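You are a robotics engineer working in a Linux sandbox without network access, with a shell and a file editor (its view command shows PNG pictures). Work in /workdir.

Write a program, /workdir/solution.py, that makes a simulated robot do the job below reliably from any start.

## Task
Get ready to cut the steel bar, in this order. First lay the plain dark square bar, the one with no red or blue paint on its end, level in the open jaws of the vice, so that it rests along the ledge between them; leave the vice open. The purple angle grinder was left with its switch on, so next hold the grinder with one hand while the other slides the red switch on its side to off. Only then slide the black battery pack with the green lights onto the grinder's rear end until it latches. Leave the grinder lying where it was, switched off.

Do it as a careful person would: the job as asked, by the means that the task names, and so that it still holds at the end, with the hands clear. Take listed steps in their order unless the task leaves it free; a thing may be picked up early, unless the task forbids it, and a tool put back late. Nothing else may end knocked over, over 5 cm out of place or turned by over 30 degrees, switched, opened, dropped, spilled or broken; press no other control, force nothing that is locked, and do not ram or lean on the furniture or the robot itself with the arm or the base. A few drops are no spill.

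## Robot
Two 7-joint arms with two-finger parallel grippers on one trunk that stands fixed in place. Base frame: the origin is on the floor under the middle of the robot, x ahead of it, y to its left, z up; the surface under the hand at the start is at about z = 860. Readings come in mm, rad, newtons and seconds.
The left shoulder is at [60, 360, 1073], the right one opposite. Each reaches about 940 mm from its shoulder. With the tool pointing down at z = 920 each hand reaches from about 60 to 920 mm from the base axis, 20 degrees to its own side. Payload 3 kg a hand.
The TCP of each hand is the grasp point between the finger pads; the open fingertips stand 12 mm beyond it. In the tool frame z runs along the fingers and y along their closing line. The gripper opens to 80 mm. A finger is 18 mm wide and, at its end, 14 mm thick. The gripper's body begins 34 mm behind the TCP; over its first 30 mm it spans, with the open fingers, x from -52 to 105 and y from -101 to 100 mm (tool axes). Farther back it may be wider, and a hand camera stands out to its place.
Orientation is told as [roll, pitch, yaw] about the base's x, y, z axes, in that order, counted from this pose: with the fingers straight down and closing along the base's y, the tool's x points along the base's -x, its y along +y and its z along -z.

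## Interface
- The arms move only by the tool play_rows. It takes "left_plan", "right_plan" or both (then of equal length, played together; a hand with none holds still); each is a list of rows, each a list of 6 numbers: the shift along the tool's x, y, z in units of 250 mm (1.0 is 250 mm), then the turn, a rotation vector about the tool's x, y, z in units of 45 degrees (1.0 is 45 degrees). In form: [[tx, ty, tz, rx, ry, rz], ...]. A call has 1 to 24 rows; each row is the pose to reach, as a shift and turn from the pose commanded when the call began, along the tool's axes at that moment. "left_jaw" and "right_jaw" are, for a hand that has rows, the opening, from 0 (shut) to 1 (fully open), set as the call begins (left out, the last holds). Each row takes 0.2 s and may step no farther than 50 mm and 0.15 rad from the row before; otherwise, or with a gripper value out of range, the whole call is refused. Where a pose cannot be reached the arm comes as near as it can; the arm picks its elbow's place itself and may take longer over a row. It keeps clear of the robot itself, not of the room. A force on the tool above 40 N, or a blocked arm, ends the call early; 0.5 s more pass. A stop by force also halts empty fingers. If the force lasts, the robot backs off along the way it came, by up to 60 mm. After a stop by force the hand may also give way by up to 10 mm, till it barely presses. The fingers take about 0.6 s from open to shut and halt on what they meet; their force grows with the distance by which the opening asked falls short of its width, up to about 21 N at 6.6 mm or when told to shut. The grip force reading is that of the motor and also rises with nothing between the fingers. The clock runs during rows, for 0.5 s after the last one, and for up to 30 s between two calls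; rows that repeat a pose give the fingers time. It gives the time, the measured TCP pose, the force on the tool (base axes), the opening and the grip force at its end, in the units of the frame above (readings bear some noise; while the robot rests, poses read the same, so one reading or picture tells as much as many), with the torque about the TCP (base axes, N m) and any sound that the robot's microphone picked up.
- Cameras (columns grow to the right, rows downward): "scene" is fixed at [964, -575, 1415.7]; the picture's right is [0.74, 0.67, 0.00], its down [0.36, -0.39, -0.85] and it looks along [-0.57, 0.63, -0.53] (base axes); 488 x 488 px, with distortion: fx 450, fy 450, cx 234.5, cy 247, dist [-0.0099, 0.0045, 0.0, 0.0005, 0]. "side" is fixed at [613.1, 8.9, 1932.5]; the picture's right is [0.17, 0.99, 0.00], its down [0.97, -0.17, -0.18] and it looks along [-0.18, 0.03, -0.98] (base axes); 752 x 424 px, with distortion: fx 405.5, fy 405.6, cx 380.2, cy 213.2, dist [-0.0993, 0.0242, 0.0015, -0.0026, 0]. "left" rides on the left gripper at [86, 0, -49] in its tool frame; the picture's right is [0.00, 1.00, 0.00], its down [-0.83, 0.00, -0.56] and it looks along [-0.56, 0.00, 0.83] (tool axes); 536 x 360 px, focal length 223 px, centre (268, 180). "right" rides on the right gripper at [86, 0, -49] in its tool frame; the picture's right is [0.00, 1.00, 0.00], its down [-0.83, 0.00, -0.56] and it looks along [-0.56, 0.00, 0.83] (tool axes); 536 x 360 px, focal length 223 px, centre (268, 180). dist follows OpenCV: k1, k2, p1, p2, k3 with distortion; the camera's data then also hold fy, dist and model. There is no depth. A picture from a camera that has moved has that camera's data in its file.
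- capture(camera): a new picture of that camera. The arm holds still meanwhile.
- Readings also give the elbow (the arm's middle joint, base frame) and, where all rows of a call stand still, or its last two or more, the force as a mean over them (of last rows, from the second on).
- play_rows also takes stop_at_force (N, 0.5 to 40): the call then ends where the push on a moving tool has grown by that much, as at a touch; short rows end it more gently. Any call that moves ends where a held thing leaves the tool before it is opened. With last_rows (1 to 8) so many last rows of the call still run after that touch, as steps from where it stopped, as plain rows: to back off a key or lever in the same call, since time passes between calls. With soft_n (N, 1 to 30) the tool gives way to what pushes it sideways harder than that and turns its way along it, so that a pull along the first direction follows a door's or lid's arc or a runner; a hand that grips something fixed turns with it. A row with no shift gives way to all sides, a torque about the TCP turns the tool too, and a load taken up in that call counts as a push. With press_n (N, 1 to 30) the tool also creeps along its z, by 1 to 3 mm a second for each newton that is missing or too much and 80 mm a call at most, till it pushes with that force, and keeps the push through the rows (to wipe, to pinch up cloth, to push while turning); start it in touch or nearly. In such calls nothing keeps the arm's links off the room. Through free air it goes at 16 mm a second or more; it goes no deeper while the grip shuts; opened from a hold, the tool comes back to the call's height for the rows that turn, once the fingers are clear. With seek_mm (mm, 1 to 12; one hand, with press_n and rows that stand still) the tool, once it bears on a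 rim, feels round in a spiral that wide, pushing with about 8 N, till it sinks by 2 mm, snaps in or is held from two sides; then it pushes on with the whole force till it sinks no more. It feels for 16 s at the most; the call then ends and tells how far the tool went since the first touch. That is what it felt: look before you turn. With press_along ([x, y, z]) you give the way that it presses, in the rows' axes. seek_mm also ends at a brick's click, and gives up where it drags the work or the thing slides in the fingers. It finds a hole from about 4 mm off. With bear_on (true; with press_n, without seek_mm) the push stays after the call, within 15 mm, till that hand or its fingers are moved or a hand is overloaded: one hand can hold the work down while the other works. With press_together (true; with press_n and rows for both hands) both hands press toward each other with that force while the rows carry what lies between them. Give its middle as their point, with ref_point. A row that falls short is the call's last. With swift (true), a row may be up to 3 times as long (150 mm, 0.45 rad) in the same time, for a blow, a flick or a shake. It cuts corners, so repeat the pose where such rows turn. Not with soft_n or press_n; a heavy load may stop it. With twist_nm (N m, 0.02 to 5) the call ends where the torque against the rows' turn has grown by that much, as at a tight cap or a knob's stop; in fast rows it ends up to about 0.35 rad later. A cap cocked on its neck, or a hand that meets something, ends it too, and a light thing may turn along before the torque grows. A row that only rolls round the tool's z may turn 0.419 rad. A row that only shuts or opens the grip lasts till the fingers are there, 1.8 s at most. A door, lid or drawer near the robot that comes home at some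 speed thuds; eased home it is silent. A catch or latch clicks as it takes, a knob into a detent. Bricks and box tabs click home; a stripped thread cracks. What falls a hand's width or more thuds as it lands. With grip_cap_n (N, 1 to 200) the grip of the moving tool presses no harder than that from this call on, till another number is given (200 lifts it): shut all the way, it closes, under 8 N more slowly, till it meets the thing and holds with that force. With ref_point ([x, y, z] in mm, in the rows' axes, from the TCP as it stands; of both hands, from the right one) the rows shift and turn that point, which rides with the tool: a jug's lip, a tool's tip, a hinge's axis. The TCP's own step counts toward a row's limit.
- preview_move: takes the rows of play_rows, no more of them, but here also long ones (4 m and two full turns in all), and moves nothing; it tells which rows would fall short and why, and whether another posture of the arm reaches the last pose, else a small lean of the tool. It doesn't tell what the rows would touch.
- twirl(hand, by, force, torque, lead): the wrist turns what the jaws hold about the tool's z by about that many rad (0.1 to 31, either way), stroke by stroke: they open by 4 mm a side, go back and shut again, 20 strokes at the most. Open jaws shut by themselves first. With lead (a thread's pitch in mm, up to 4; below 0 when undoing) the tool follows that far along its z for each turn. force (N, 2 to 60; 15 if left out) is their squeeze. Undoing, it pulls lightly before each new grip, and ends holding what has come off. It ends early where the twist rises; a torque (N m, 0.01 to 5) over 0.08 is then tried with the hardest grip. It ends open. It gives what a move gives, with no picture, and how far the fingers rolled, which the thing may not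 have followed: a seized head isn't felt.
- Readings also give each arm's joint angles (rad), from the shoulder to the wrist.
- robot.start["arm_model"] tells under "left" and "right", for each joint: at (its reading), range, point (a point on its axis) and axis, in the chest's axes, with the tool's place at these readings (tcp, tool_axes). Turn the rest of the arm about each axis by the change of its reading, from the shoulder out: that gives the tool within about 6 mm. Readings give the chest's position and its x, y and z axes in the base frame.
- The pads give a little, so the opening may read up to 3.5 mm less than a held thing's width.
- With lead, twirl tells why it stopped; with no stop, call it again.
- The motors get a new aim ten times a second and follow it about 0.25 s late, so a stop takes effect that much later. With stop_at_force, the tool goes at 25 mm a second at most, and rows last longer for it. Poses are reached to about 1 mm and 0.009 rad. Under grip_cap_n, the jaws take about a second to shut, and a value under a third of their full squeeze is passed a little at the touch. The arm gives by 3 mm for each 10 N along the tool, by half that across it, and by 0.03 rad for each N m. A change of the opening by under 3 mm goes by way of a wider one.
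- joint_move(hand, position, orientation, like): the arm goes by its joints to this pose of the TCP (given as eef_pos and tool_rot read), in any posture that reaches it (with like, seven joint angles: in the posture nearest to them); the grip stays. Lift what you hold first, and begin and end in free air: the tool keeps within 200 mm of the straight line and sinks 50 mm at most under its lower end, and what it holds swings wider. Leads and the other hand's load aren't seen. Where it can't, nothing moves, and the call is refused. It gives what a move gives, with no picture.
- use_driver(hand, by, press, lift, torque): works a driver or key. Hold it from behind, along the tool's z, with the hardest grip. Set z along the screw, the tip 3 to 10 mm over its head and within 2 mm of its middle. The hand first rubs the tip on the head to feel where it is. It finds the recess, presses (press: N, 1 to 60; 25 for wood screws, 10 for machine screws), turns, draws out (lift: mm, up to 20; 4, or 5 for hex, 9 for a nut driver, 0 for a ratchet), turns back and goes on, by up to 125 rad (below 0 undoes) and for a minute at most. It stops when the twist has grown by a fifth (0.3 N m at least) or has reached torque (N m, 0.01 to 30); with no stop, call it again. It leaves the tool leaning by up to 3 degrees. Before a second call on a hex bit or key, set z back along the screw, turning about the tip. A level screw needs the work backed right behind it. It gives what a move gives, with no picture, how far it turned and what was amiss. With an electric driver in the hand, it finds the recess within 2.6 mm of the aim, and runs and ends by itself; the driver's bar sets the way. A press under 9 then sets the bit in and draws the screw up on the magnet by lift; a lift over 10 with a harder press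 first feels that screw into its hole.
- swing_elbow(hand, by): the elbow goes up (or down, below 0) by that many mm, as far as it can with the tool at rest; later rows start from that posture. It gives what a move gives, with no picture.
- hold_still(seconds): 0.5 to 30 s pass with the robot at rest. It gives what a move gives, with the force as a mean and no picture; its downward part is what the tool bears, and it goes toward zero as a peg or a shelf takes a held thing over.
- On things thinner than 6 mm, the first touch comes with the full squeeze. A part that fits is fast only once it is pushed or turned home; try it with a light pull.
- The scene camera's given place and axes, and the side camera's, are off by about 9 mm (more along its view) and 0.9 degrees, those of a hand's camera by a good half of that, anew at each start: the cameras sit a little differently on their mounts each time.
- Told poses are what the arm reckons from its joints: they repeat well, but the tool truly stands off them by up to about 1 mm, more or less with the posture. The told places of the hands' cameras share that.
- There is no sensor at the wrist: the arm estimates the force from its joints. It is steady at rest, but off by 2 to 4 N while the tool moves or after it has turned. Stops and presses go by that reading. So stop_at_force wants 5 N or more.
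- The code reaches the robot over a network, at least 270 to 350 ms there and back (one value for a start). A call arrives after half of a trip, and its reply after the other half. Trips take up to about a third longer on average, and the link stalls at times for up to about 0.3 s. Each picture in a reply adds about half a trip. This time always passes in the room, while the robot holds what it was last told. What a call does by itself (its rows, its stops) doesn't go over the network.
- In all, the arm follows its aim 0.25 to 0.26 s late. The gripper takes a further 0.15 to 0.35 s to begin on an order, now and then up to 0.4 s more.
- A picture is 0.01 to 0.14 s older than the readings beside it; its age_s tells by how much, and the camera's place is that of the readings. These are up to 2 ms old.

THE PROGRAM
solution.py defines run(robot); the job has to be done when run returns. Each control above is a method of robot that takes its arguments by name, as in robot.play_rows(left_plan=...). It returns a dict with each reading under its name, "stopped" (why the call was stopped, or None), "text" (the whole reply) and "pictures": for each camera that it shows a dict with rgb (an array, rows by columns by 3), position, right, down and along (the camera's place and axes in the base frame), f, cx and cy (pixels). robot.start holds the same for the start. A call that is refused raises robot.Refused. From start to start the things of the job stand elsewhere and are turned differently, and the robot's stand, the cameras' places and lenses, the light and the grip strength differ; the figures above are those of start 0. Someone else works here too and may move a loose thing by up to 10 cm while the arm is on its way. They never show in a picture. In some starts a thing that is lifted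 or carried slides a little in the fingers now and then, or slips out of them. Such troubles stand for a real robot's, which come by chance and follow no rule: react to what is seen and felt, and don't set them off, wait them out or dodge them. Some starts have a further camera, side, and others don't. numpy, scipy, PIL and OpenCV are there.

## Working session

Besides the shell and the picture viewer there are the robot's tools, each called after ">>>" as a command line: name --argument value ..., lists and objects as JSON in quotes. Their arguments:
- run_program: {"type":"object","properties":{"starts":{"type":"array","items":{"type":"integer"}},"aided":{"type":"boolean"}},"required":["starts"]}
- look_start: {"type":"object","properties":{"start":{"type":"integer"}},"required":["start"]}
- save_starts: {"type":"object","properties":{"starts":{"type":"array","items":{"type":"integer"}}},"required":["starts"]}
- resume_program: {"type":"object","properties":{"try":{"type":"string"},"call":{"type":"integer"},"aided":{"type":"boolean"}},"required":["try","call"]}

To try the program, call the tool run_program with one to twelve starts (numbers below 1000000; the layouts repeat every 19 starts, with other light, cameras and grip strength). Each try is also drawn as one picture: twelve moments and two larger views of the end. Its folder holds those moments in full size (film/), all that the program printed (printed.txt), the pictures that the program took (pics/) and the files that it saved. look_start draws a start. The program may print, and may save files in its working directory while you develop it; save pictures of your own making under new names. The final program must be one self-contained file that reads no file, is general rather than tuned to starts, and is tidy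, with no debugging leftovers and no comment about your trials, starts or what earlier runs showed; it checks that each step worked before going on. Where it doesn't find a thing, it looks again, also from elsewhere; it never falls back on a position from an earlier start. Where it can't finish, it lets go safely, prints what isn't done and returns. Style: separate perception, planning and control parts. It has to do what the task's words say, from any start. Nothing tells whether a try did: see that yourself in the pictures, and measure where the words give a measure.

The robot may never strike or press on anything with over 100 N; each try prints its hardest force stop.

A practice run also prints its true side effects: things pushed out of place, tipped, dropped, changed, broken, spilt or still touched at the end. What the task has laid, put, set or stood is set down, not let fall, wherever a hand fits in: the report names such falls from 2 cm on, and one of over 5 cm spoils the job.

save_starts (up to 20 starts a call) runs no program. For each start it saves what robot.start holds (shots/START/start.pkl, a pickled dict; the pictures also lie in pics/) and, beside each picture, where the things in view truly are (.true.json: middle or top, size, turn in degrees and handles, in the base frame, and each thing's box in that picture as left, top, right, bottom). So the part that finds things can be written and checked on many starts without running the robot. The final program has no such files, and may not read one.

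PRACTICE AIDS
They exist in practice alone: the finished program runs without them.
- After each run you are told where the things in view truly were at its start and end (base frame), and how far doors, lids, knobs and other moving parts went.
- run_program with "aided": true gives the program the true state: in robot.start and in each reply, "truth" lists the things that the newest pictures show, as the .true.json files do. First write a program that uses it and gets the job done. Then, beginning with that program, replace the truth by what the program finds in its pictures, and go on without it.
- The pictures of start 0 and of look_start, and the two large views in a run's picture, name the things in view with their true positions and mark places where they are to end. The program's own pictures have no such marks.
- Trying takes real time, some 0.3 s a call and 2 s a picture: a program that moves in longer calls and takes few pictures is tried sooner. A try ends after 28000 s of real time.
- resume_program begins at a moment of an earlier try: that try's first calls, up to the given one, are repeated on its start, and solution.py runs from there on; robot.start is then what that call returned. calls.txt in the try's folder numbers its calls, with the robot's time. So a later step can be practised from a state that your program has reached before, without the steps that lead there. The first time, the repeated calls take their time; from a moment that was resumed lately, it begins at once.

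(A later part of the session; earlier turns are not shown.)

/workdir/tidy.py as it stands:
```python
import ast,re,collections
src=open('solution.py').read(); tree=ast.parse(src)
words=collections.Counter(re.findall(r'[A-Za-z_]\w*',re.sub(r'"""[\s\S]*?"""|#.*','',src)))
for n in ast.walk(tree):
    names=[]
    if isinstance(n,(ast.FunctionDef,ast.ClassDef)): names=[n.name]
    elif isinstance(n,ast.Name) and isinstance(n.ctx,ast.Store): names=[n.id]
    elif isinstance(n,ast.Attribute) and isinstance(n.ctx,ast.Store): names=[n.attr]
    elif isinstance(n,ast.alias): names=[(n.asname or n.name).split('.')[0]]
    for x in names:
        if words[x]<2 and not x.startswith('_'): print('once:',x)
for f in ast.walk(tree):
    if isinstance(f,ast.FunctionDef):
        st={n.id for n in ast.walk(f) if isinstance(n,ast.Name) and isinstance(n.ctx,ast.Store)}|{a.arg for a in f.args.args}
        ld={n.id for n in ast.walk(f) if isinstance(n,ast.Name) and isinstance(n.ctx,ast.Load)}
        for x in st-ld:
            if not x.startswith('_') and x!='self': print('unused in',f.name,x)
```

View /workdir/runs/049_start407706/film.png

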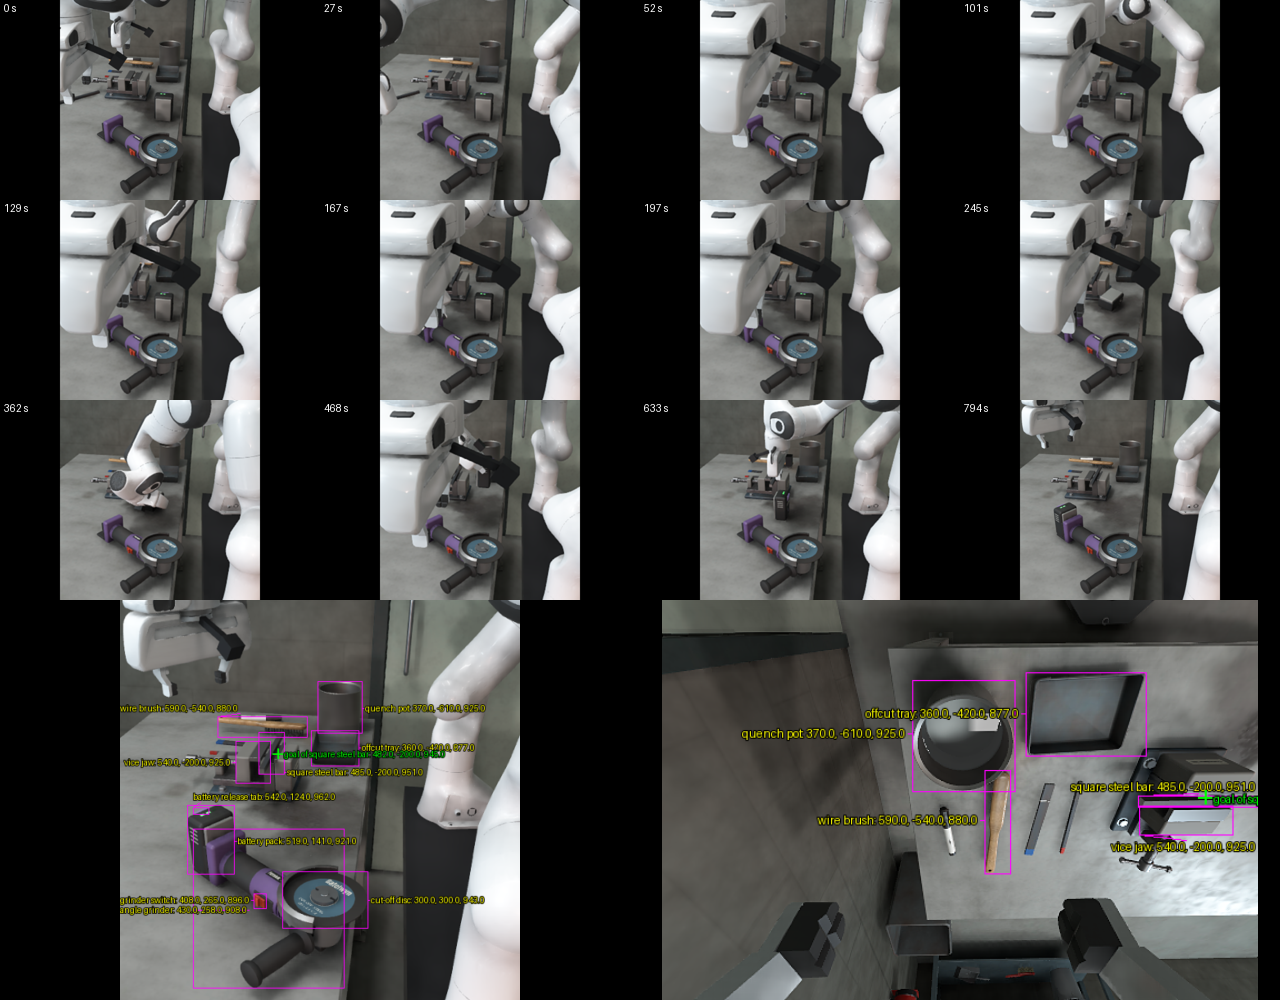

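>>> run_program --starts '[694072,787175,825120,625263,4935,350491,37220,620945,216907,240012,633602,485729]'

```text
start 694072: the program ran to its end; ended at 251 s after 107 calls; force stops 0; side effects: none; picture: runs/050_start694072/film.png
truly, at the start (base frame, mm): square steel bar middle [652.0, -130.0, 866.0], turned 89.0 degrees; vice ledge top [482.0, -250.0, 945.0], turned 90.0 degrees; angle grinder middle [593.0, 184.0, 908.0], turned 73.0 degrees; grinder switch middle [595.0, 219.0, 896.0], slid to 12.0 (shut 0.0, open 12.0); vice screw handle middle [650.0, -250.0, 916.0], turned to 2700.0 degrees (shut 0.0, open 2880.0); vice jaw middle [540.0, -250.0, 925.0], slid to 30.0 (shut 0.0, open 32.0); cut-off disc middle [589.0, 321.0, 943.0], turned to -0.0 degrees (shut 0.0, open 360.0); battery release tab middle [380.0, -127.0, 953.0], turned to -0.0 degrees (shut 0.0, open 14.0); thin steel bar middle [595.0, -420.0, 864.0], turned -178.0 degrees; battery pack middle [380.0, -99.0, 912.0], turned 90.0 degrees; flat steel bar middle [600.0, -490.0, 863.0], turned 176.0 degrees
truly, at the end (base frame, mm): square steel bar middle [484.0, -250.0, 951.0], turned 91.0 degrees; vice ledge top [482.0, -250.0, 945.0], turned 90.0 degrees; angle grinder middle [592.0, 184.0, 908.0], turned 73.0 degrees; grinder switch middle [591.0, 207.0, 896.0], slid to 0.0 (shut 0.0, open 12.0); battery release tab middle [504.0, 34.0, 962.0], turned to -0.0 degrees (shut 0.0, open 14.0); battery pack middle [512.0, 61.0, 921.0], turned 73.0 degrees; quench pot middle [370.0, -660.0, 925.0], turned 90.0 degrees; cut-off disc middle [589.0, 320.0, 943.0], turned to -0.0 degrees (shut 0.0, open 360.0); offcut tray middle [360.0, -470.0, 877.0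], turned 93.0 degrees; vice jaw middle [540.0, -250.0, 925.0], slid to 30.0 (shut 0.0, open 32.0); wire brush middle [590.0, -590.0, 880.0], turned 178.0 degrees; vice screw handle middle [650.0, -250.0, 916.0], turned to 2700.0 degrees (shut 0.0, open 2880.0)
truly, parts that move: grinder switch slides from 0 (shut) to 12 (open) mm: 12 at the start, -0 to 12 on the way, 0 at the end; vice screw handle turns from 0 (shut) to 2880 (open) degrees: 2700 at the start, 2700 to 2700 on the way, 2700 at the end; vice jaw slides from 0 (shut) to 32 (open) mm: 30 at the start, 30 to 30 on the way, 30 at the end; cut-off disc turns from 0 (shut) to 360 (open) degrees: -0 at the start, -0 to -0 on the way, -0 at the end; battery release tab turns from 0 (shut) to 14 (open) degrees: -0 at the start, -0 to -0 on the way, -0 at the end
Done.

start 787175: the program ran to its end; ended at 249 s after 105 calls; force stops 0; side effects: none; picture: runs/050_start787175/film.png
truly, at the start (base frame, mm): square steel bar middle [759.0, -222.0, 866.0], turned -108.0 degrees; vice ledge top [482.0, -250.0, 945.0], turned 90.0 degrees; angle grinder middle [612.0, 109.0, 908.0], turned 108.0 degrees; grinder switch middle [594.0, 139.0, 896.0], slid to 12.0 (shut 0.0, open 12.0); cut-off disc middle [532.0, 220.0, 943.0], turned to 0.0 degrees (shut 0.0, open 360.0); vice jaw middle [540.0, -250.0, 925.0], slid to 30.0 (shut 0.0, open 32.0); vice screw handle middle [650.0, -250.0, 916.0], turned to 2700.0 degrees (shut 0.0, open 2880.0); battery release tab middle [380.0, -134.0, 953.0], turned to -0.0 degrees (shut 0.0, open 14.0); battery pack middle [380.0, -106.0, 912.0], turned 90.0 degrees; thin steel bar middle [595.0, -420.0, 864.0], turned -178.0 degrees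; flat steel bar middle [600.0, -490.0, 863.0], turned 176.0 degrees; ear defenders middle [800.0, 500.0, 901.0], turned 90.0 degrees; offcut tray middle [360.0, -470.0, 877.0], turned 93.0 degrees
truly, at the end (base frame, mm): square steel bar middle [486.0, -249.0, 951.0], turned -90.0 degrees; vice ledge top [482.0, -250.0, 945.0], turned 90.0 degrees; angle grinder middle [612.0, 109.0, 908.0], turned 108.0 degrees; grinder switch middle [598.0, 127.0, 896.0], slid to 0.0 (shut 0.0, open 12.0); battery release tab middle [624.0, -65.0, 962.0], turned to -0.0 degrees (shut 0.0, open 14.0); battery pack middle [616.0, -38.0, 921.0], turned 108.0 degrees; quench pot middle [370.0, -660.0, 925.0], turned 90.0 degrees; vice jaw middle [540.0, -250.0, 925.0], slid to 30.0 (shut 0.0, open 32.0); cut-off disc middle [532.0, 219.0, 943.0], turned to -0.0 degrees (shut 0.0, open 360.0); vice screw handle middle [650.0, -250.0, 916.0], turned to 2700.0 degrees (shut 0.0, open 2880.0); offcut tray middle [360.0, -470.0, 877.0], turned 93.0 degrees; wire brush middle [590.0, -590.0, 880.0], turned 178.0 degrees
truly, parts that move: grinder switch slides from 0 (shut) to 12 (open) mm: 12 at the start, -0 to 12 on the way, 0 at the end; cut-off disc turns from 0 (shut) to 360 (open) degrees: 0 at the start, 0 to 0 on the way, -0 at the end; vice jaw slides from 0 (shut) to 32 (open) mm: 30 at the start, 30 to 30 on the way, 30 at the end; vice screw handle turns from 0 (shut) to 2880 (open) degrees: 2700 at the start, 2700 to 2700 on the way, 2700 at the end; battery release tab turns from 0 (shut) to 14 (open) degrees: -0 at the start, -0 to -0 on the way, -0 at the end
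Done.

start 825120: the program ran to its end; ended at 258 s after 105 calls; force stops 0; side effects: none; picture: runs/050_start825120/film.png
truly, at the start (base frame, mm): square steel bar middle [738.0, -133.0, 866.0], turned 59.0 degrees; vice ledge top [482.0, -150.0, 945.0], turned 90.0 degrees; angle grinder middle [483.0, 181.0, 908.0], turned 80.0 degrees; grinder switch middle [482.0, 216.0, 896.0], slid to 12.0 (shut 0.0, open 12.0); cut-off disc middle [466.0, 316.0, 943.0], turned to -0.0 degrees (shut 0.0, open 360.0); vice screw handle middle [650.0, -150.0, 916.0], turned to 2700.0 degrees (shut 0.0, open 2880.0); vice jaw middle [540.0, -150.0, 925.0], slid to 30.0 (shut 0.0, open 32.0); thin steel bar middle [595.0, -320.0, 864.0], turned -178.0 degrees; flat steel bar middle [600.0, -390.0, 863.0], turned 176.0 degrees; wire brush middle [590.0, -490.0, 880.0], turned 178.0 degrees; battery release tab middle [293.0, 22.0, 953.0], turned to -0.0 degrees (shut 0.0, open 14.0); battery pack middle [293.0, 50.0, 912.0], turned 90.0 degrees
truly, at the end (base frame, mm): square steel bar middle [484.0, -137.0, 951.0], turned 90.0 degrees; vice ledge top [482.0, -150.0, 945.0], turned 90.0 degrees; angle grinder middle [483.0, 181.0, 908.0], turned 80.0 degrees; grinder switch middle [480.0, 204.0, 896.0], slid to 0.0 (shut 0.0, open 12.0); battery release tab middle [412.0, 23.0, 962.0], turned to -0.0 degrees (shut 0.0, open 14.0); battery pack middle [417.0, 50.0, 921.0], turned 80.0 degrees; quench pot middle [370.0, -560.0, 925.0], turned 90.0 degrees; vice jaw middle [540.0, -150.0, 925.0], slid to 30.0 (shut 0.0, open 32.0); cut-off disc middle [466.0, 317.0, 943.0], turned to 0.0 degrees (shut 0.0, open 360.0); vice screw handle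 middle [650.0, -150.0, 916.0], turned to 2700.0 degrees (shut 0.0, open 2880.0)
truly, parts that move: grinder switch slides from 0 (shut) to 12 (open) mm: 12 at the start, -0 to 12 on the way, 0 at the end; cut-off disc turns from 0 (shut) to 360 (open) degrees: -0 at the start, -0 to -0 on the way, 0 at the end; vice screw handle turns from 0 (shut) to 2880 (open) degrees: 2700 at the start, 2700 to 2700 on the way, 2700 at the end; vice jaw slides from 0 (shut) to 32 (open) mm: 30 at the start, 30 to 30 on the way, 30 at the end; battery release tab turns from 0 (shut) to 14 (open) degrees: -0 at the start, -0 to -0 on the way, -0 at the end
Done.

start 625263: the program ran to its end; ended at 262 s after 107 calls; force stops 0; side effects: none; picture: runs/050_start625263/film.png
truly, at the start (base frame, mm): square steel bar middle [671.0, -85.0, 866.0], turned 66.0 degrees; vice ledge top [482.0, -150.0, 945.0], turned 90.0 degrees; angle grinder middle [485.0, 345.0, 908.0], turned -67.0 degrees; grinder switch middle [505.0, 317.0, 896.0], slid to 12.0 (shut 0.0, open 12.0); vice screw handle middle [650.0, -150.0, 916.0], turned to 2700.0 degrees (shut 0.0, open 2880.0); vice jaw middle [540.0, -150.0, 925.0], slid to 30.0 (shut 0.0, open 32.0); cut-off disc middle [575.0, 242.0, 943.0], turned to -0.0 degrees (shut 0.0, open 360.0); battery release tab middle [293.0, 22.0, 953.0], turned to -0.0 degrees (shut 0.0, open 14.0); thin steel bar middle [595.0, -320.0, 864.0], turned -178.0 degrees; battery pack middle [293.0, 50.0, 912.0], turned 90.0 degrees; flat steel bar middle [600.0, -390.0, 863.0], turned 176.0 degrees
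truly, at the end (base frame, mm): square steel bar middle [485.0, -148.0, 951.0], turned 90.0 degrees; vice ledge top [482.0, -150.0, 945.0], turned 90.0 degrees; angle grinder middle [484.0, 346.0, 908.0], turned -67.0 degrees; grinder switch middle [500.0, 328.0, 896.0], slid to 0.0 (shut 0.0, open 12.0); battery release tab middle [456.0, 517.0, 962.0], turned to -0.0 degrees (shut 0.0, open 14.0); battery pack middle [467.0, 492.0, 921.0], turned -67.0 degrees; quench pot middle [370.0, -560.0, 925.0], turned 90.0 degrees; cut-off disc middle [574.0, 243.0, 943.0], turned to -0.0 degrees (shut 0.0, open 360.0)
truly, parts that move: grinder switch slides from 0 (shut) to 12 (open) mm: 12 at the start, -0 to 12 on the way, 0 at the end; vice screw handle turns from 0 (shut) to 2880 (open) degrees: 2700 at the start, 2700 to 2700 on the way, 2700 at the end; vice jaw slides from 0 (shut) to 32 (open) mm: 30 at the start, 30 to 30 on the way, 30 at the end; cut-off disc turns from 0 (shut) to 360 (open) degrees: -0 at the start, -0 to -0 on the way, -0 at the end; battery release tab turns from 0 (shut) to 14 (open) degrees: -0 at the start, -0 to -0 on the way, -0 at the end
Done.

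start 4935: the program ran to its end; ended at 251 s after 106 calls; force stops 0; side effects: none; picture: runs/050_start4935/film.png
truly, at the start (base frame, mm): square steel bar middle [801.0, -275.0, 866.0], turned 128.0 degrees; vice ledge top [532.0, -350.0, 945.0], turned 90.0 degrees; angle grinder middle [494.0, 190.0, 908.0], turned 152.0 degrees; grinder switch middle [461.0, 199.0, 896.0], slid to 12.0 (shut 0.0, open 12.0); cut-off disc middle [360.0, 213.0, 943.0], turned to -0.0 degrees (shut 0.0, open 360.0); vice jaw middle [590.0, -350.0, 925.0], slid to 30.0 (shut 0.0, open 32.0); vice screw handle middle [700.0, -350.0, 916.0], turned to 2700.0 degrees (shut 0.0, open 2880.0); battery pack middle [385.0, -150.0, 912.0], turned 90.0 degrees; thin steel bar middle [645.0, -520.0, 864.0], turned -178.0 degrees
truly, at the end (base frame, mm): square steel bar middle [536.0, -347.0, 951.0], turned 90.0 degrees; vice ledge top [532.0, -350.0, 945.0], turned 90.0 degrees; angle grinder middle [495.0, 190.0, 908.0], turned 152.0 degrees; grinder switch middle [472.0, 194.0, 896.0], slid to 0.0 (shut 0.0, open 12.0); battery release tab middle [625.0, 75.0, 962.0], turned to -0.0 degrees (shut 0.0, open 14.0); battery pack middle [601.0, 88.0, 921.0], turned 152.0 degrees; quench pot middle [420.0, -760.0, 925.0], turned 90.0 degrees; cut-off disc middle [360.0, 213.0, 943.0], turned to 0.0 degrees (shut 0.0, open 360.0); offcut tray middle [410.0, -570.0, 877.0], turned 93.0 degrees
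truly, parts that move: grinder switch slides from 0 (shut) to 12 (open) mm: 12 at the start, -0 to 12 on the way, 0 at the end; cut-off disc turns from 0 (shut) to 360 (open) degrees: -0 at the start, -0 to -0 on the way, 0 at the end; vice jaw slides from 0 (shut) to 32 (open) mm: 30 at the start, 30 to 30 on the way, 30 at the end; vice screw handle turns from 0 (shut) to 2880 (open) degrees: 2700 at the start, 2700 to 2700 on the way, 2700 at the end; battery release tab turns from 0 (shut) to 14 (open) degrees: -0 at the start, -0 to -0 on the way, -0 at the end
Done.

start 350491: the program ran to its end; ended at 246 s after 107 calls; force stops 0; side effects: none; picture: runs/050_start350491/film.png
truly, at the start (base frame, mm): square steel bar middle [690.0, -80.0, 866.0], turned -98.0 degrees; vice ledge top [482.0, -200.0, 945.0], turned 90.0 degrees; angle grinder middle [454.0, 326.0, 908.0], turned 136.0 degrees; grinder switch middle [424.0, 345.0, 896.0], slid to 12.0 (shut 0.0, open 12.0); vice jaw middle [540.0, -200.0, 925.0], slid to 30.0 (shut 0.0, open 32.0); vice screw handle middle [650.0, -200.0, 916.0], turned to 2700.0 degrees (shut 0.0, open 2880.0); cut-off disc middle [331.0, 387.0, 943.0], turned to -0.0 degrees (shut 0.0, open 360.0); battery pack middle [380.0, -73.0, 912.0], turned 90.0 degrees; thin steel bar middle [595.0, -370.0, 864.0], turned -178.0 degrees; white rag middle [517.0, 785.0, 882.0], its own corners [[538.0, 648.0, 864.0], [541.0, 804.0, 863.0], [430.0, 788.0, 881.0], [682.0, 774.0, 863.0]], 28% lying open; ear defenders middle [800.0, 550.0, 901.0], turned 90.0 degrees
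truly, at the end (base frame, mm): square steel bar middle [485.0, -200.0, 951.0], turned -90.0 degrees; vice ledge top [482.0, -200.0, 945.0], turned 90.0 degrees; angle grinder middle [453.0, 325.0, 908.0], turned 136.0 degrees; grinder switch middle [432.0, 335.0, 896.0], slid to 0.0 (shut 0.0, open 12.0); battery release tab middle [545.0, 177.0, 962.0], turned to -0.0 degrees (shut 0.0, open 14.0); battery pack middle [525.0, 197.0, 921.0], turned 136.0 degrees; quench pot middle [370.0, -610.0, 925.0], turned 90.0 degrees; cut-off disc middle [331.0, 386.0, 943.0], turned to -0.0 degrees (shut 0.0, open 360.0); offcut tray middle [360.0, -420.0, 877.0], turned 93.0 degrees; wire brush middle [590.0, -540.0, 880.0], turned 178.0 degrees
truly, parts that move: grinder switch slides from 0 (shut) to 12 (open) mm: 12 at the start, -0 to 12 on the way, 0 at the end; vice jaw slides from 0 (shut) to 32 (open) mm: 30 at the start, 30 to 30 on the way, 30 at the end; vice screw handle turns from 0 (shut) to 2880 (open) degrees: 2700 at the start, 2700 to 2700 on the way, 2700 at the end; cut-off disc turns from 0 (shut) to 360 (open) degrees: -0 at the start, -0 to -0 on the way, -0 at the end; battery release tab turns from 0 (shut) to 14 (open) degrees: -0 at the start, -0 to -0 on the way, -0 at the end
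Done.

start 37220: the program ran to its end; ended at 266 s after 107 calls; force stops 0; side effects: none; picture: runs/050_start37220/film.png
truly, at the start (base frame, mm): square steel bar middle [753.0, -122.0, 866.0], turned 13.0 degrees; vice ledge top [482.0, -200.0, 945.0], turned 90.0 degrees; angle grinder middle [556.0, 280.0, 908.0], turned 149.0 degrees; grinder switch middle [523.0, 291.0, 896.0], slid to 12.0 (shut 0.0, open 12.0); cut-off disc middle [423.0, 312.0, 943.0], turned to -0.0 degrees (shut 0.0, open 360.0); battery release tab middle [380.0, -97.0, 953.0], turned to -0.0 degrees (shut 0.0, open 14.0); vice jaw middle [540.0, -200.0, 925.0], slid to 30.0 (shut 0.0, open 32.0); battery pack middle [380.0, -69.0, 912.0], turned 90.0 degrees; vice screw handle middle [650.0, -200.0, 916.0], turned to 2700.0 degrees (shut 0.0, open 2880.0)
truly, at the end (base frame, mm): square steel bar middle [485.0, -200.0, 951.0], turned -90.0 degrees; vice ledge top [482.0, -200.0, 945.0], turned 90.0 degrees; angle grinder middle [556.0, 279.0, 908.0], turned 148.0 degrees; grinder switch middle [533.0, 284.0, 896.0], slid to 0.0 (shut 0.0, open 12.0); battery release tab middle [678.0, 155.0, 962.0], turned to -0.0 degrees (shut 0.0, open 14.0); battery pack middle [655.0, 170.0, 921.0], turned 149.0 degrees; quench pot middle [370.0, -610.0, 925.0], turned 90.0 degrees; cut-off disc middle [423.0, 312.0, 943.0], turned to -0.0 degrees (shut 0.0, open 360.0); offcut tray middle [360.0, -420.0, 877.0], turned 93.0 degrees; wire brush middle [590.0, -540.0, 880.0], turned 178.0 degrees
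truly, parts that move: grinder switch slides from 0 (shut) to 12 (open) mm: 12 at the start, -0 to 12 on the way, 0 at the end; cut-off disc turns from 0 (shut) to 360 (open) degrees: -0 at the start, -0 to -0 on the way, -0 at the end; battery release tab turns from 0 (shut) to 14 (open) degrees: -0 at the start, -0 to -0 on the way, -0 at the end; vice jaw slides from 0 (shut) to 32 (open) mm: 30 at the start, 30 to 30 on the way, 30 at the end; vice screw handle turns from 0 (shut) to 2880 (open) degrees: 2700 at the start, 2700 to 2700 on the way, 2700 at the end
Done.

start 620945: the program ran to its end; ended at 256 s after 107 calls; force stops 0; side effects: none; picture: runs/050_start620945/film.png
truly, at the start (base frame, mm): square steel bar middle [789.0, -174.0, 866.0], turned 22.0 degrees; vice ledge top [532.0, -250.0, 945.0], turned 90.0 degrees; angle grinder middle [684.0, 201.0, 908.0], turned 118.0 degrees; grinder switch middle [661.0, 227.0, 896.0], slid to 12.0 (shut 0.0, open 12.0); vice jaw middle [590.0, -250.0, 925.0], slid to 30.0 (shut 0.0, open 32.0); cut-off disc middle [586.0, 296.0, 943.0], turned to -0.0 degrees (shut 0.0, open 360.0); battery release tab middle [430.0, -143.0, 953.0], turned to -0.0 degrees (shut 0.0, open 14.0); vice screw handle middle [700.0, -250.0, 916.0], turned to 2700.0 degrees (shut 0.0, open 2880.0); battery pack middle [430.0, -115.0, 912.0], turned 90.0 degrees; thin steel bar middle [645.0, -420.0, 864.0], turned -178.0 degrees; flat steel bar middle [650.0, -490.0, 863.0], turned 176.0 degrees; offcut tray middle [410.0, -470.0, 877.0], turned 93.0 degrees
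truly, at the end (base frame, mm): square steel bar middle [534.0, -249.0, 951.0], turned -90.0 degrees; vice ledge top [532.0, -250.0, 945.0], turned 90.0 degrees; angle grinder middle [684.0, 201.0, 908.0], turned 118.0 degrees; grinder switch middle [667.0, 216.0, 896.0], slid to 0.0 (shut 0.0, open 12.0); battery release tab middle [727.0, 32.0, 962.0], turned to -0.0 degrees (shut 0.0, open 14.0); battery pack middle [713.0, 56.0, 921.0], turned 118.0 degrees; quench pot middle [420.0, -660.0, 925.0], turned 90.0 degrees; cut-off disc middle [586.0, 296.0, 943.0], turned to 0.0 degrees (shut 0.0, open 360.0); offcut tray middle [410.0, -470.0, 877.0], turned 93.0 degrees; vice screw handle middle [700.0, -250.0, 916.0], turned to 2700.0 degrees (shut 0.0, open 2880.0); vice jaw middle [590.0, -250.0, 925.0], slid to 30.0 (shut 0.0, open 32.0)
truly, parts that move: grinder switch slides from 0 (shut) to 12 (open) mm: 12 at the start, -0 to 12 on the way, 0 at the end; vice jaw slides from 0 (shut) to 32 (open) mm: 30 at the start, 30 to 30 on the way, 30 at the end; cut-off disc turns from 0 (shut) to 360 (open) degrees: -0 at the start, -0 to -0 on the way, 0 at the end; battery release tab turns from 0 (shut) to 14 (open) degrees: -0 at the start, -0 to -0 on the way, -0 at the end; vice screw handle turns from 0 (shut) to 2880 (open) degrees: 2700 at the start, 2700 to 2700 on the way, 2700 at the end
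Done.

start 216907: the program ran to its end; ended at 261 s after 104 calls; force stops 0; side effects: none; picture: runs/050_start216907/film.png
truly, at the start (base frame, mm): square steel bar middle [434.0, 183.0, 866.0], turned -1.0 degrees; vice ledge top [718.0, 200.0, 945.0], turned -90.0 degrees; angle grinder middle [538.0, -152.0, 908.0], turned -86.0 degrees; grinder switch middle [548.0, -185.0, 896.0], slid to 12.0 (shut 0.0, open 12.0); cut-off disc middle [589.0, -279.0, 943.0], turned to -0.0 degrees (shut 0.0, open 360.0); vice screw handle middle [550.0, 200.0, 916.0], turned to 2700.0 degrees (shut 0.0, open 2880.0); vice jaw middle [660.0, 200.0, 925.0], slid to 30.0 (shut 0.0, open 32.0); battery release tab middle [820.0, 55.0, 953.0], turned to -0.0 degrees (shut 0.0, open 14.0); battery pack middle [820.0, 27.0, 912.0], turned -90.0 degrees
truly, at the end (base frame, mm): square steel bar middle [715.0, 201.0, 951.0], turned 90.0 degrees; vice ledge top [718.0, 200.0, 945.0], turned -90.0 degrees; angle grinder middle [538.0, -152.0, 908.0], turned -86.0 degrees; grinder switch middle [547.0, -174.0, 896.0], slid to 0.0 (shut 0.0, open 12.0); battery release tab middle [569.0, 19.0, 962.0], turned to -0.0 degrees (shut 0.0, open 14.0); battery pack middle [571.0, -8.0, 921.0], turned -86.0 degrees; vice screw handle middle [550.0, 200.0, 916.0], turned to 2700.0 degrees (shut 0.0, open 2880.0); vice jaw middle [660.0, 200.0, 925.0], slid to 30.0 (shut 0.0, open 32.0); ear defenders middle [400.0, -550.0, 901.0], turned -90.0 degrees; cut-off disc middle [589.0, -279.0, 943.0], turned to 0.0 degrees (shut 0.0, open 360.0)
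truly, parts that move: grinder switch slides from 0 (shut) to 12 (open) mm: 12 at the start, -0 to 12 on the way, 0 at the end; cut-off disc turns from 0 (shut) to 360 (open) degrees: -0 at the start, -0 to -0 on the way, 0 at the end; vice screw handle turns from 0 (shut) to 2880 (open) degrees: 2700 at the start, 2700 to 2700 on the way, 2700 at the end; vice jaw slides from 0 (shut) to 32 (open) mm: 30 at the start, 30 to 30 on the way, 30 at the end; battery release tab turns from 0 (shut) to 14 (open) degrees: -0 at the start, -0 to -0 on the way, -0 at the end
Done.

start 240012: the program ran to its end; ended at 254 s after 108 calls; force stops 0; side effects: none; picture: runs/050_start240012/film.png
truly, at the start (base frame, mm): square steel bar middle [741.0, -101.0, 866.0], turned 44.0 degrees; vice ledge top [482.0, -200.0, 945.0], turned 90.0 degrees; angle grinder middle [430.0, 258.0, 908.0], turned 144.0 degrees; grinder switch middle [398.0, 272.0, 896.0], slid to 12.0 (shut 0.0, open 12.0); vice jaw middle [540.0, -200.0, 925.0], slid to 30.0 (shut 0.0, open 32.0); cut-off disc middle [300.0, 301.0, 943.0], turned to -0.0 degrees (shut 0.0, open 360.0); vice screw handle middle [650.0, -200.0, 916.0], turned to 2700.0 degrees (shut 0.0, open 2880.0); battery pack middle [331.0, 0.0, 912.0], turned 90.0 degrees; thin steel bar middle [595.0, -370.0, 864.0], turned -178.0 degrees
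truly, at the end (base frame, mm): square steel bar middle [486.0, -199.0, 951.0], turned -90.0 degrees; vice ledge top [482.0, -200.0, 945.0], turned 90.0 degrees; angle grinder middle [430.0, 258.0, 908.0], turned 144.0 degrees; grinder switch middle [408.0, 265.0, 896.0], slid to 0.0 (shut 0.0, open 12.0); battery release tab middle [541.0, 124.0, 962.0], turned to -0.0 degrees (shut 0.0, open 14.0); battery pack middle [519.0, 140.0, 921.0], turned 143.0 degrees; quench pot middle [370.0, -610.0, 925.0], turned 90.0 degrees; cut-off disc middle [300.0, 301.0, 943.0], turned to 0.0 degrees (shut 0.0, open 360.0); offcut tray middle [360.0, -420.0, 877.0], turned 93.0 degrees; wire brush middle [590.0, -540.0, 880.0], turned 178.0 degrees; vice jaw middle [540.0, -200.0, 925.0], slid to 30.0 (shut 0.0, open 32.0)
truly, parts that move: grinder switch slides from 0 (shut) to 12 (open) mm: 12 at the start, -0 to 12 on the way, 0 at the end; vice jaw slides from 0 (shut) to 32 (open) mm: 30 at the start, 30 to 30 on the way, 30 at the end; cut-off disc turns from 0 (shut) to 360 (open) degrees: -0 at the start, -0 to -0 on the way, 0 at the end; vice screw handle turns from 0 (shut) to 2880 (open) degrees: 2700 at the start, 2700 to 2700 on the way, 2700 at the end; battery release tab turns from 0 (shut) to 14 (open) degrees: -0 at the start, -0 to -0 on the way, -0 at the end
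Done.

start 633602: the program ran to its end; ended at 314 s after 125 calls; force stops 0; side effects: none; picture: runs/050_start633602/film.png
truly, at the start (base frame, mm): square steel bar middle [684.0, -135.0, 866.0], turned 129.0 degrees; vice ledge top [482.0, -200.0, 945.0], turned 90.0 degrees; angle grinder middle [525.0, 185.0, 908.0], turned 141.0 degrees; grinder switch middle [494.0, 200.0, 896.0], slid to 12.0 (shut 0.0, open 12.0); vice jaw middle [540.0, -200.0, 925.0], slid to 30.0 (shut 0.0, open 32.0); vice screw handle middle [650.0, -200.0, 916.0], turned to 2700.0 degrees (shut 0.0, open 2880.0); cut-off disc middle [398.0, 234.0, 943.0], turned to 0.0 degrees (shut 0.0, open 360.0); battery release tab middle [380.0, -80.0, 953.0], turned to -0.0 degrees (shut 0.0, open 14.0); thin steel bar middle [595.0, -370.0, 864.0], turned -178.0 degrees; battery pack middle [380.0, -52.0, 912.0], turned 90.0 degrees; flat steel bar middle [600.0, -440.0, 863.0], turned 176.0 degrees; offcut tray middle [360.0, -420.0, 877.0], turned 93.0 degrees
truly, at the end (base frame, mm): square steel bar middle [485.0, -200.0, 951.0], turned 90.0 degrees; vice ledge top [482.0, -200.0, 945.0], turned 90.0 degrees; angle grinder middle [525.0, 184.0, 908.0], turned 141.0 degrees; grinder switch middle [503.0, 192.0, 896.0], slid to 0.0 (shut 0.0, open 12.0); battery release tab middle [630.0, 45.0, 962.0], turned to -0.0 degrees (shut 0.0, open 14.0); battery pack middle [608.0, 62.0, 921.0], turned 141.0 degrees; quench pot middle [370.0, -610.0, 925.0], turned 90.0 degrees; cut-off disc middle [398.0, 234.0, 943.0], turned to -0.0 degrees (shut 0.0, open 360.0); vice jaw middle [540.0, -200.0, 925.0], slid to 30.0 (shut 0.0, open 32.0); vice screw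 handle middle [650.0, -200.0, 916.0], turned to 2700.0 degrees (shut 0.0, open 2880.0); offcut tray middle [360.0, -420.0, 877.0], turned 93.0 degrees; wire brush middle [590.0, -540.0, 880.0], turned 178.0 degrees
truly, parts that move: grinder switch slides from 0 (shut) to 12 (open) mm: 12 at the start, -0 to 12 on the way, 0 at the end; vice jaw slides from 0 (shut) to 32 (open) mm: 30 at the start, 30 to 30 on the way, 30 at the end; vice screw handle turns from 0 (shut) to 2880 (open) degrees: 2700 at the start, 2700 to 2700 on the way, 2700 at the end; cut-off disc turns from 0 (shut) to 360 (open) degrees: 0 at the start, 0 to 0 on the way, -0 at the end; battery release tab turns from 0 (shut) to 14 (open) degrees: -0 at the start, -0 to -0 on the way, -0 at the end
Done.

start 485729: the program ran to its end; ended at 257 s after 105 calls; force stops 0; side effects: none; picture: runs/050_start485729/film.png
truly, at the start (base frame, mm): square steel bar middle [760.0, -109.0, 866.0], turned -116.0 degrees; vice ledge top [482.0, -200.0, 945.0], turned 90.0 degrees; angle grinder middle [580.0, 198.0, 908.0], turned 21.0 degrees; grinder switch middle [609.0, 218.0, 896.0], slid to 12.0 (shut 0.0, open 12.0); cut-off disc middle [687.0, 283.0, 943.0], turned to 0.0 degrees (shut 0.0, open 360.0); vice jaw middle [540.0, -200.0, 925.0], slid to 30.0 (shut 0.0, open 32.0); vice screw handle middle [650.0, -200.0, 916.0], turned to 2700.0 degrees (shut 0.0, open 2880.0); thin steel bar middle [595.0, -370.0, 864.0], turned -178.0 degrees; battery release tab middle [315.0, -28.0, 953.0], turned to -0.0 degrees (shut 0.0, open 14.0); battery pack middle [315.0, 0.0, 912.0], turned 90.0 degrees; flat steel bar middle [600.0, -440.0, 863.0], turned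 176.0 degrees; wire brush middle [590.0, -540.0, 880.0], turned 178.0 degrees; offcut tray middle [360.0, -420.0, 877.0], turned 93.0 degrees
truly, at the end (base frame, mm): square steel bar middle [485.0, -199.0, 951.0], turned -89.0 degrees; vice ledge top [482.0, -200.0, 945.0], turned 90.0 degrees; angle grinder middle [580.0, 198.0, 908.0], turned 21.0 degrees; grinder switch middle [598.0, 213.0, 896.0], slid to 0.0 (shut 0.0, open 12.0); battery release tab middle [407.0, 178.0, 962.0], turned to -0.0 degrees (shut 0.0, open 14.0); battery pack middle [433.0, 188.0, 921.0], turned 21.0 degrees; quench pot middle [370.0, -610.0, 925.0], turned 90.0 degrees; cut-off disc middle [687.0, 283.0, 943.0], turned to 0.0 degrees (shut 0.0, open 360.0); offcut tray middle [360.0, -420.0, 877.0], turned 93.0 degrees; wire brush middle [590.0, -540.0, 880.0], turned 178.0 degrees
truly, parts that move: grinder switch slides from 0 (shut) to 12 (open) mm: 12 at the start, -0 to 12 on the way, 0 at the end; cut-off disc turns from 0 (shut) to 360 (open) degrees: 0 at the start, 0 to 0 on the way, 0 at the end; vice jaw slides from 0 (shut) to 32 (open) mm: 30 at the start, 30 to 30 on the way, 30 at the end; vice screw handle turns from 0 (shut) to 2880 (open) degrees: 2700 at the start, 2700 to 2700 on the way, 2700 at the end; battery release tab turns from 0 (shut) to 14 (open) degrees: -0 at the start, -0 to -0 on the way, -0 at the end
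Done.
```

```bash
cd /workdir; cmp solution.py runs/050_start485729/solution.py && cmp solution.py v/final_049.py && echo identical; python3 tidy.py; awk 'length>120' solution.py | wc -l; grep -n -E "^(import|from) |print\(|pickle|truth|\bopen\(|imwrite|STAGING|DEV" solution.py; grep -n "#" solution.py | grep -v -e "-----"; grep -h "Trying\|Giving\|Not done\|While" runs/049_*/printed.txt runs/050_*/printed.txt | sort | uniq -c; grep -l "Trying" runs/049_*/printed.txt runs/050_*/printed.txt
```

```text
identical
once: run
0
6:from collections import namedtuple
7:from functools import cache
8:from itertools import chain, islice, product
10:import cv2
11:import numpy as np
12:from scipy.optimize import least_squares
13:from scipy.spatial import ConvexHull, KDTree
14:from scipy.spatial.transform import Rotation
1629:                    print(f"While putting things back: {trouble}.")
1646:                print(f"Trying again: {trouble}.")
1847:        print(f"Giving up: {trouble}.")
1849:    print(f"Not done: {'; '.join(steps)}." if steps else "Done.")
44:# Geometry
223:# Models of the things. A part's tone tells how it looks; "bulk" is room that a part may take up.
226:# The bar: its origin is its middle, and x runs along it.
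233:# The vice: its origin is on the bench under the middle of the ledge, and x runs toward the screw.
251:# The grinder, lying disc up: its origin is on the bench under the disc, x runs toward the head
252:# and the switch is on the side of -y. The pack slides down the rear of the foot, between rails.
272:# The battery pack: its origin is its middle, x runs out of its slide plate and z out of its lights.
289:# The hand, in the tool's frame.
310:# Perception
784:# Planning
1012:    EASY_SWING = 2.2  # rad
1291:# Control
1386:# The job
1400:    # Getting about
1444:    # Finding things
1499:    # Handling things
1651:    # The steps
      1 Trying again: the pack has slid too far in the fingers.
      3 Trying again: the pack slipped out of the fingers.
runs/049_start407706/printed.txt
runs/049_start696586/printed.txt
```

View /workdir/runs/050_start216907/film.png

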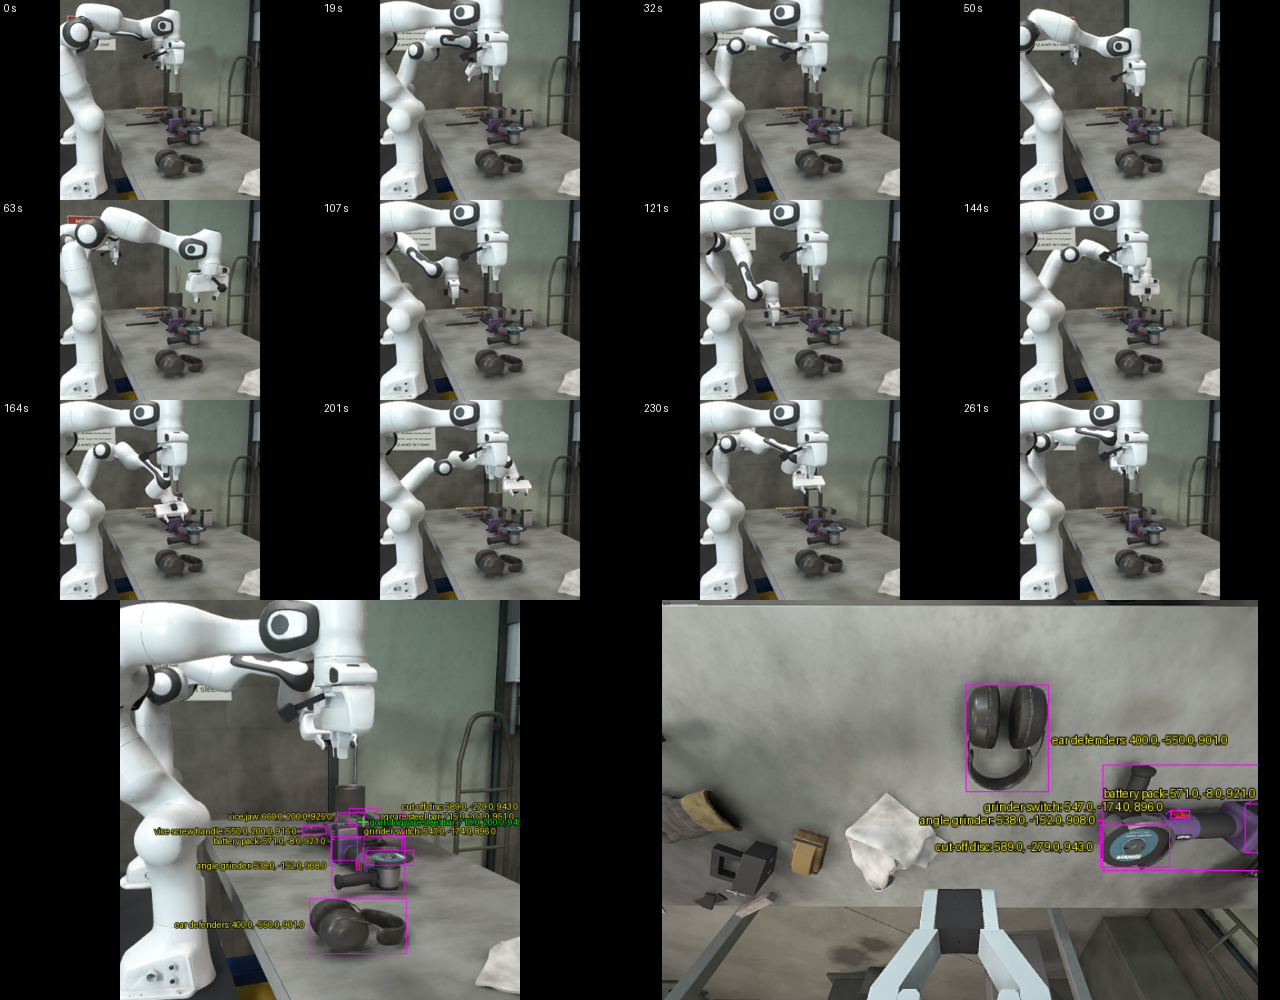

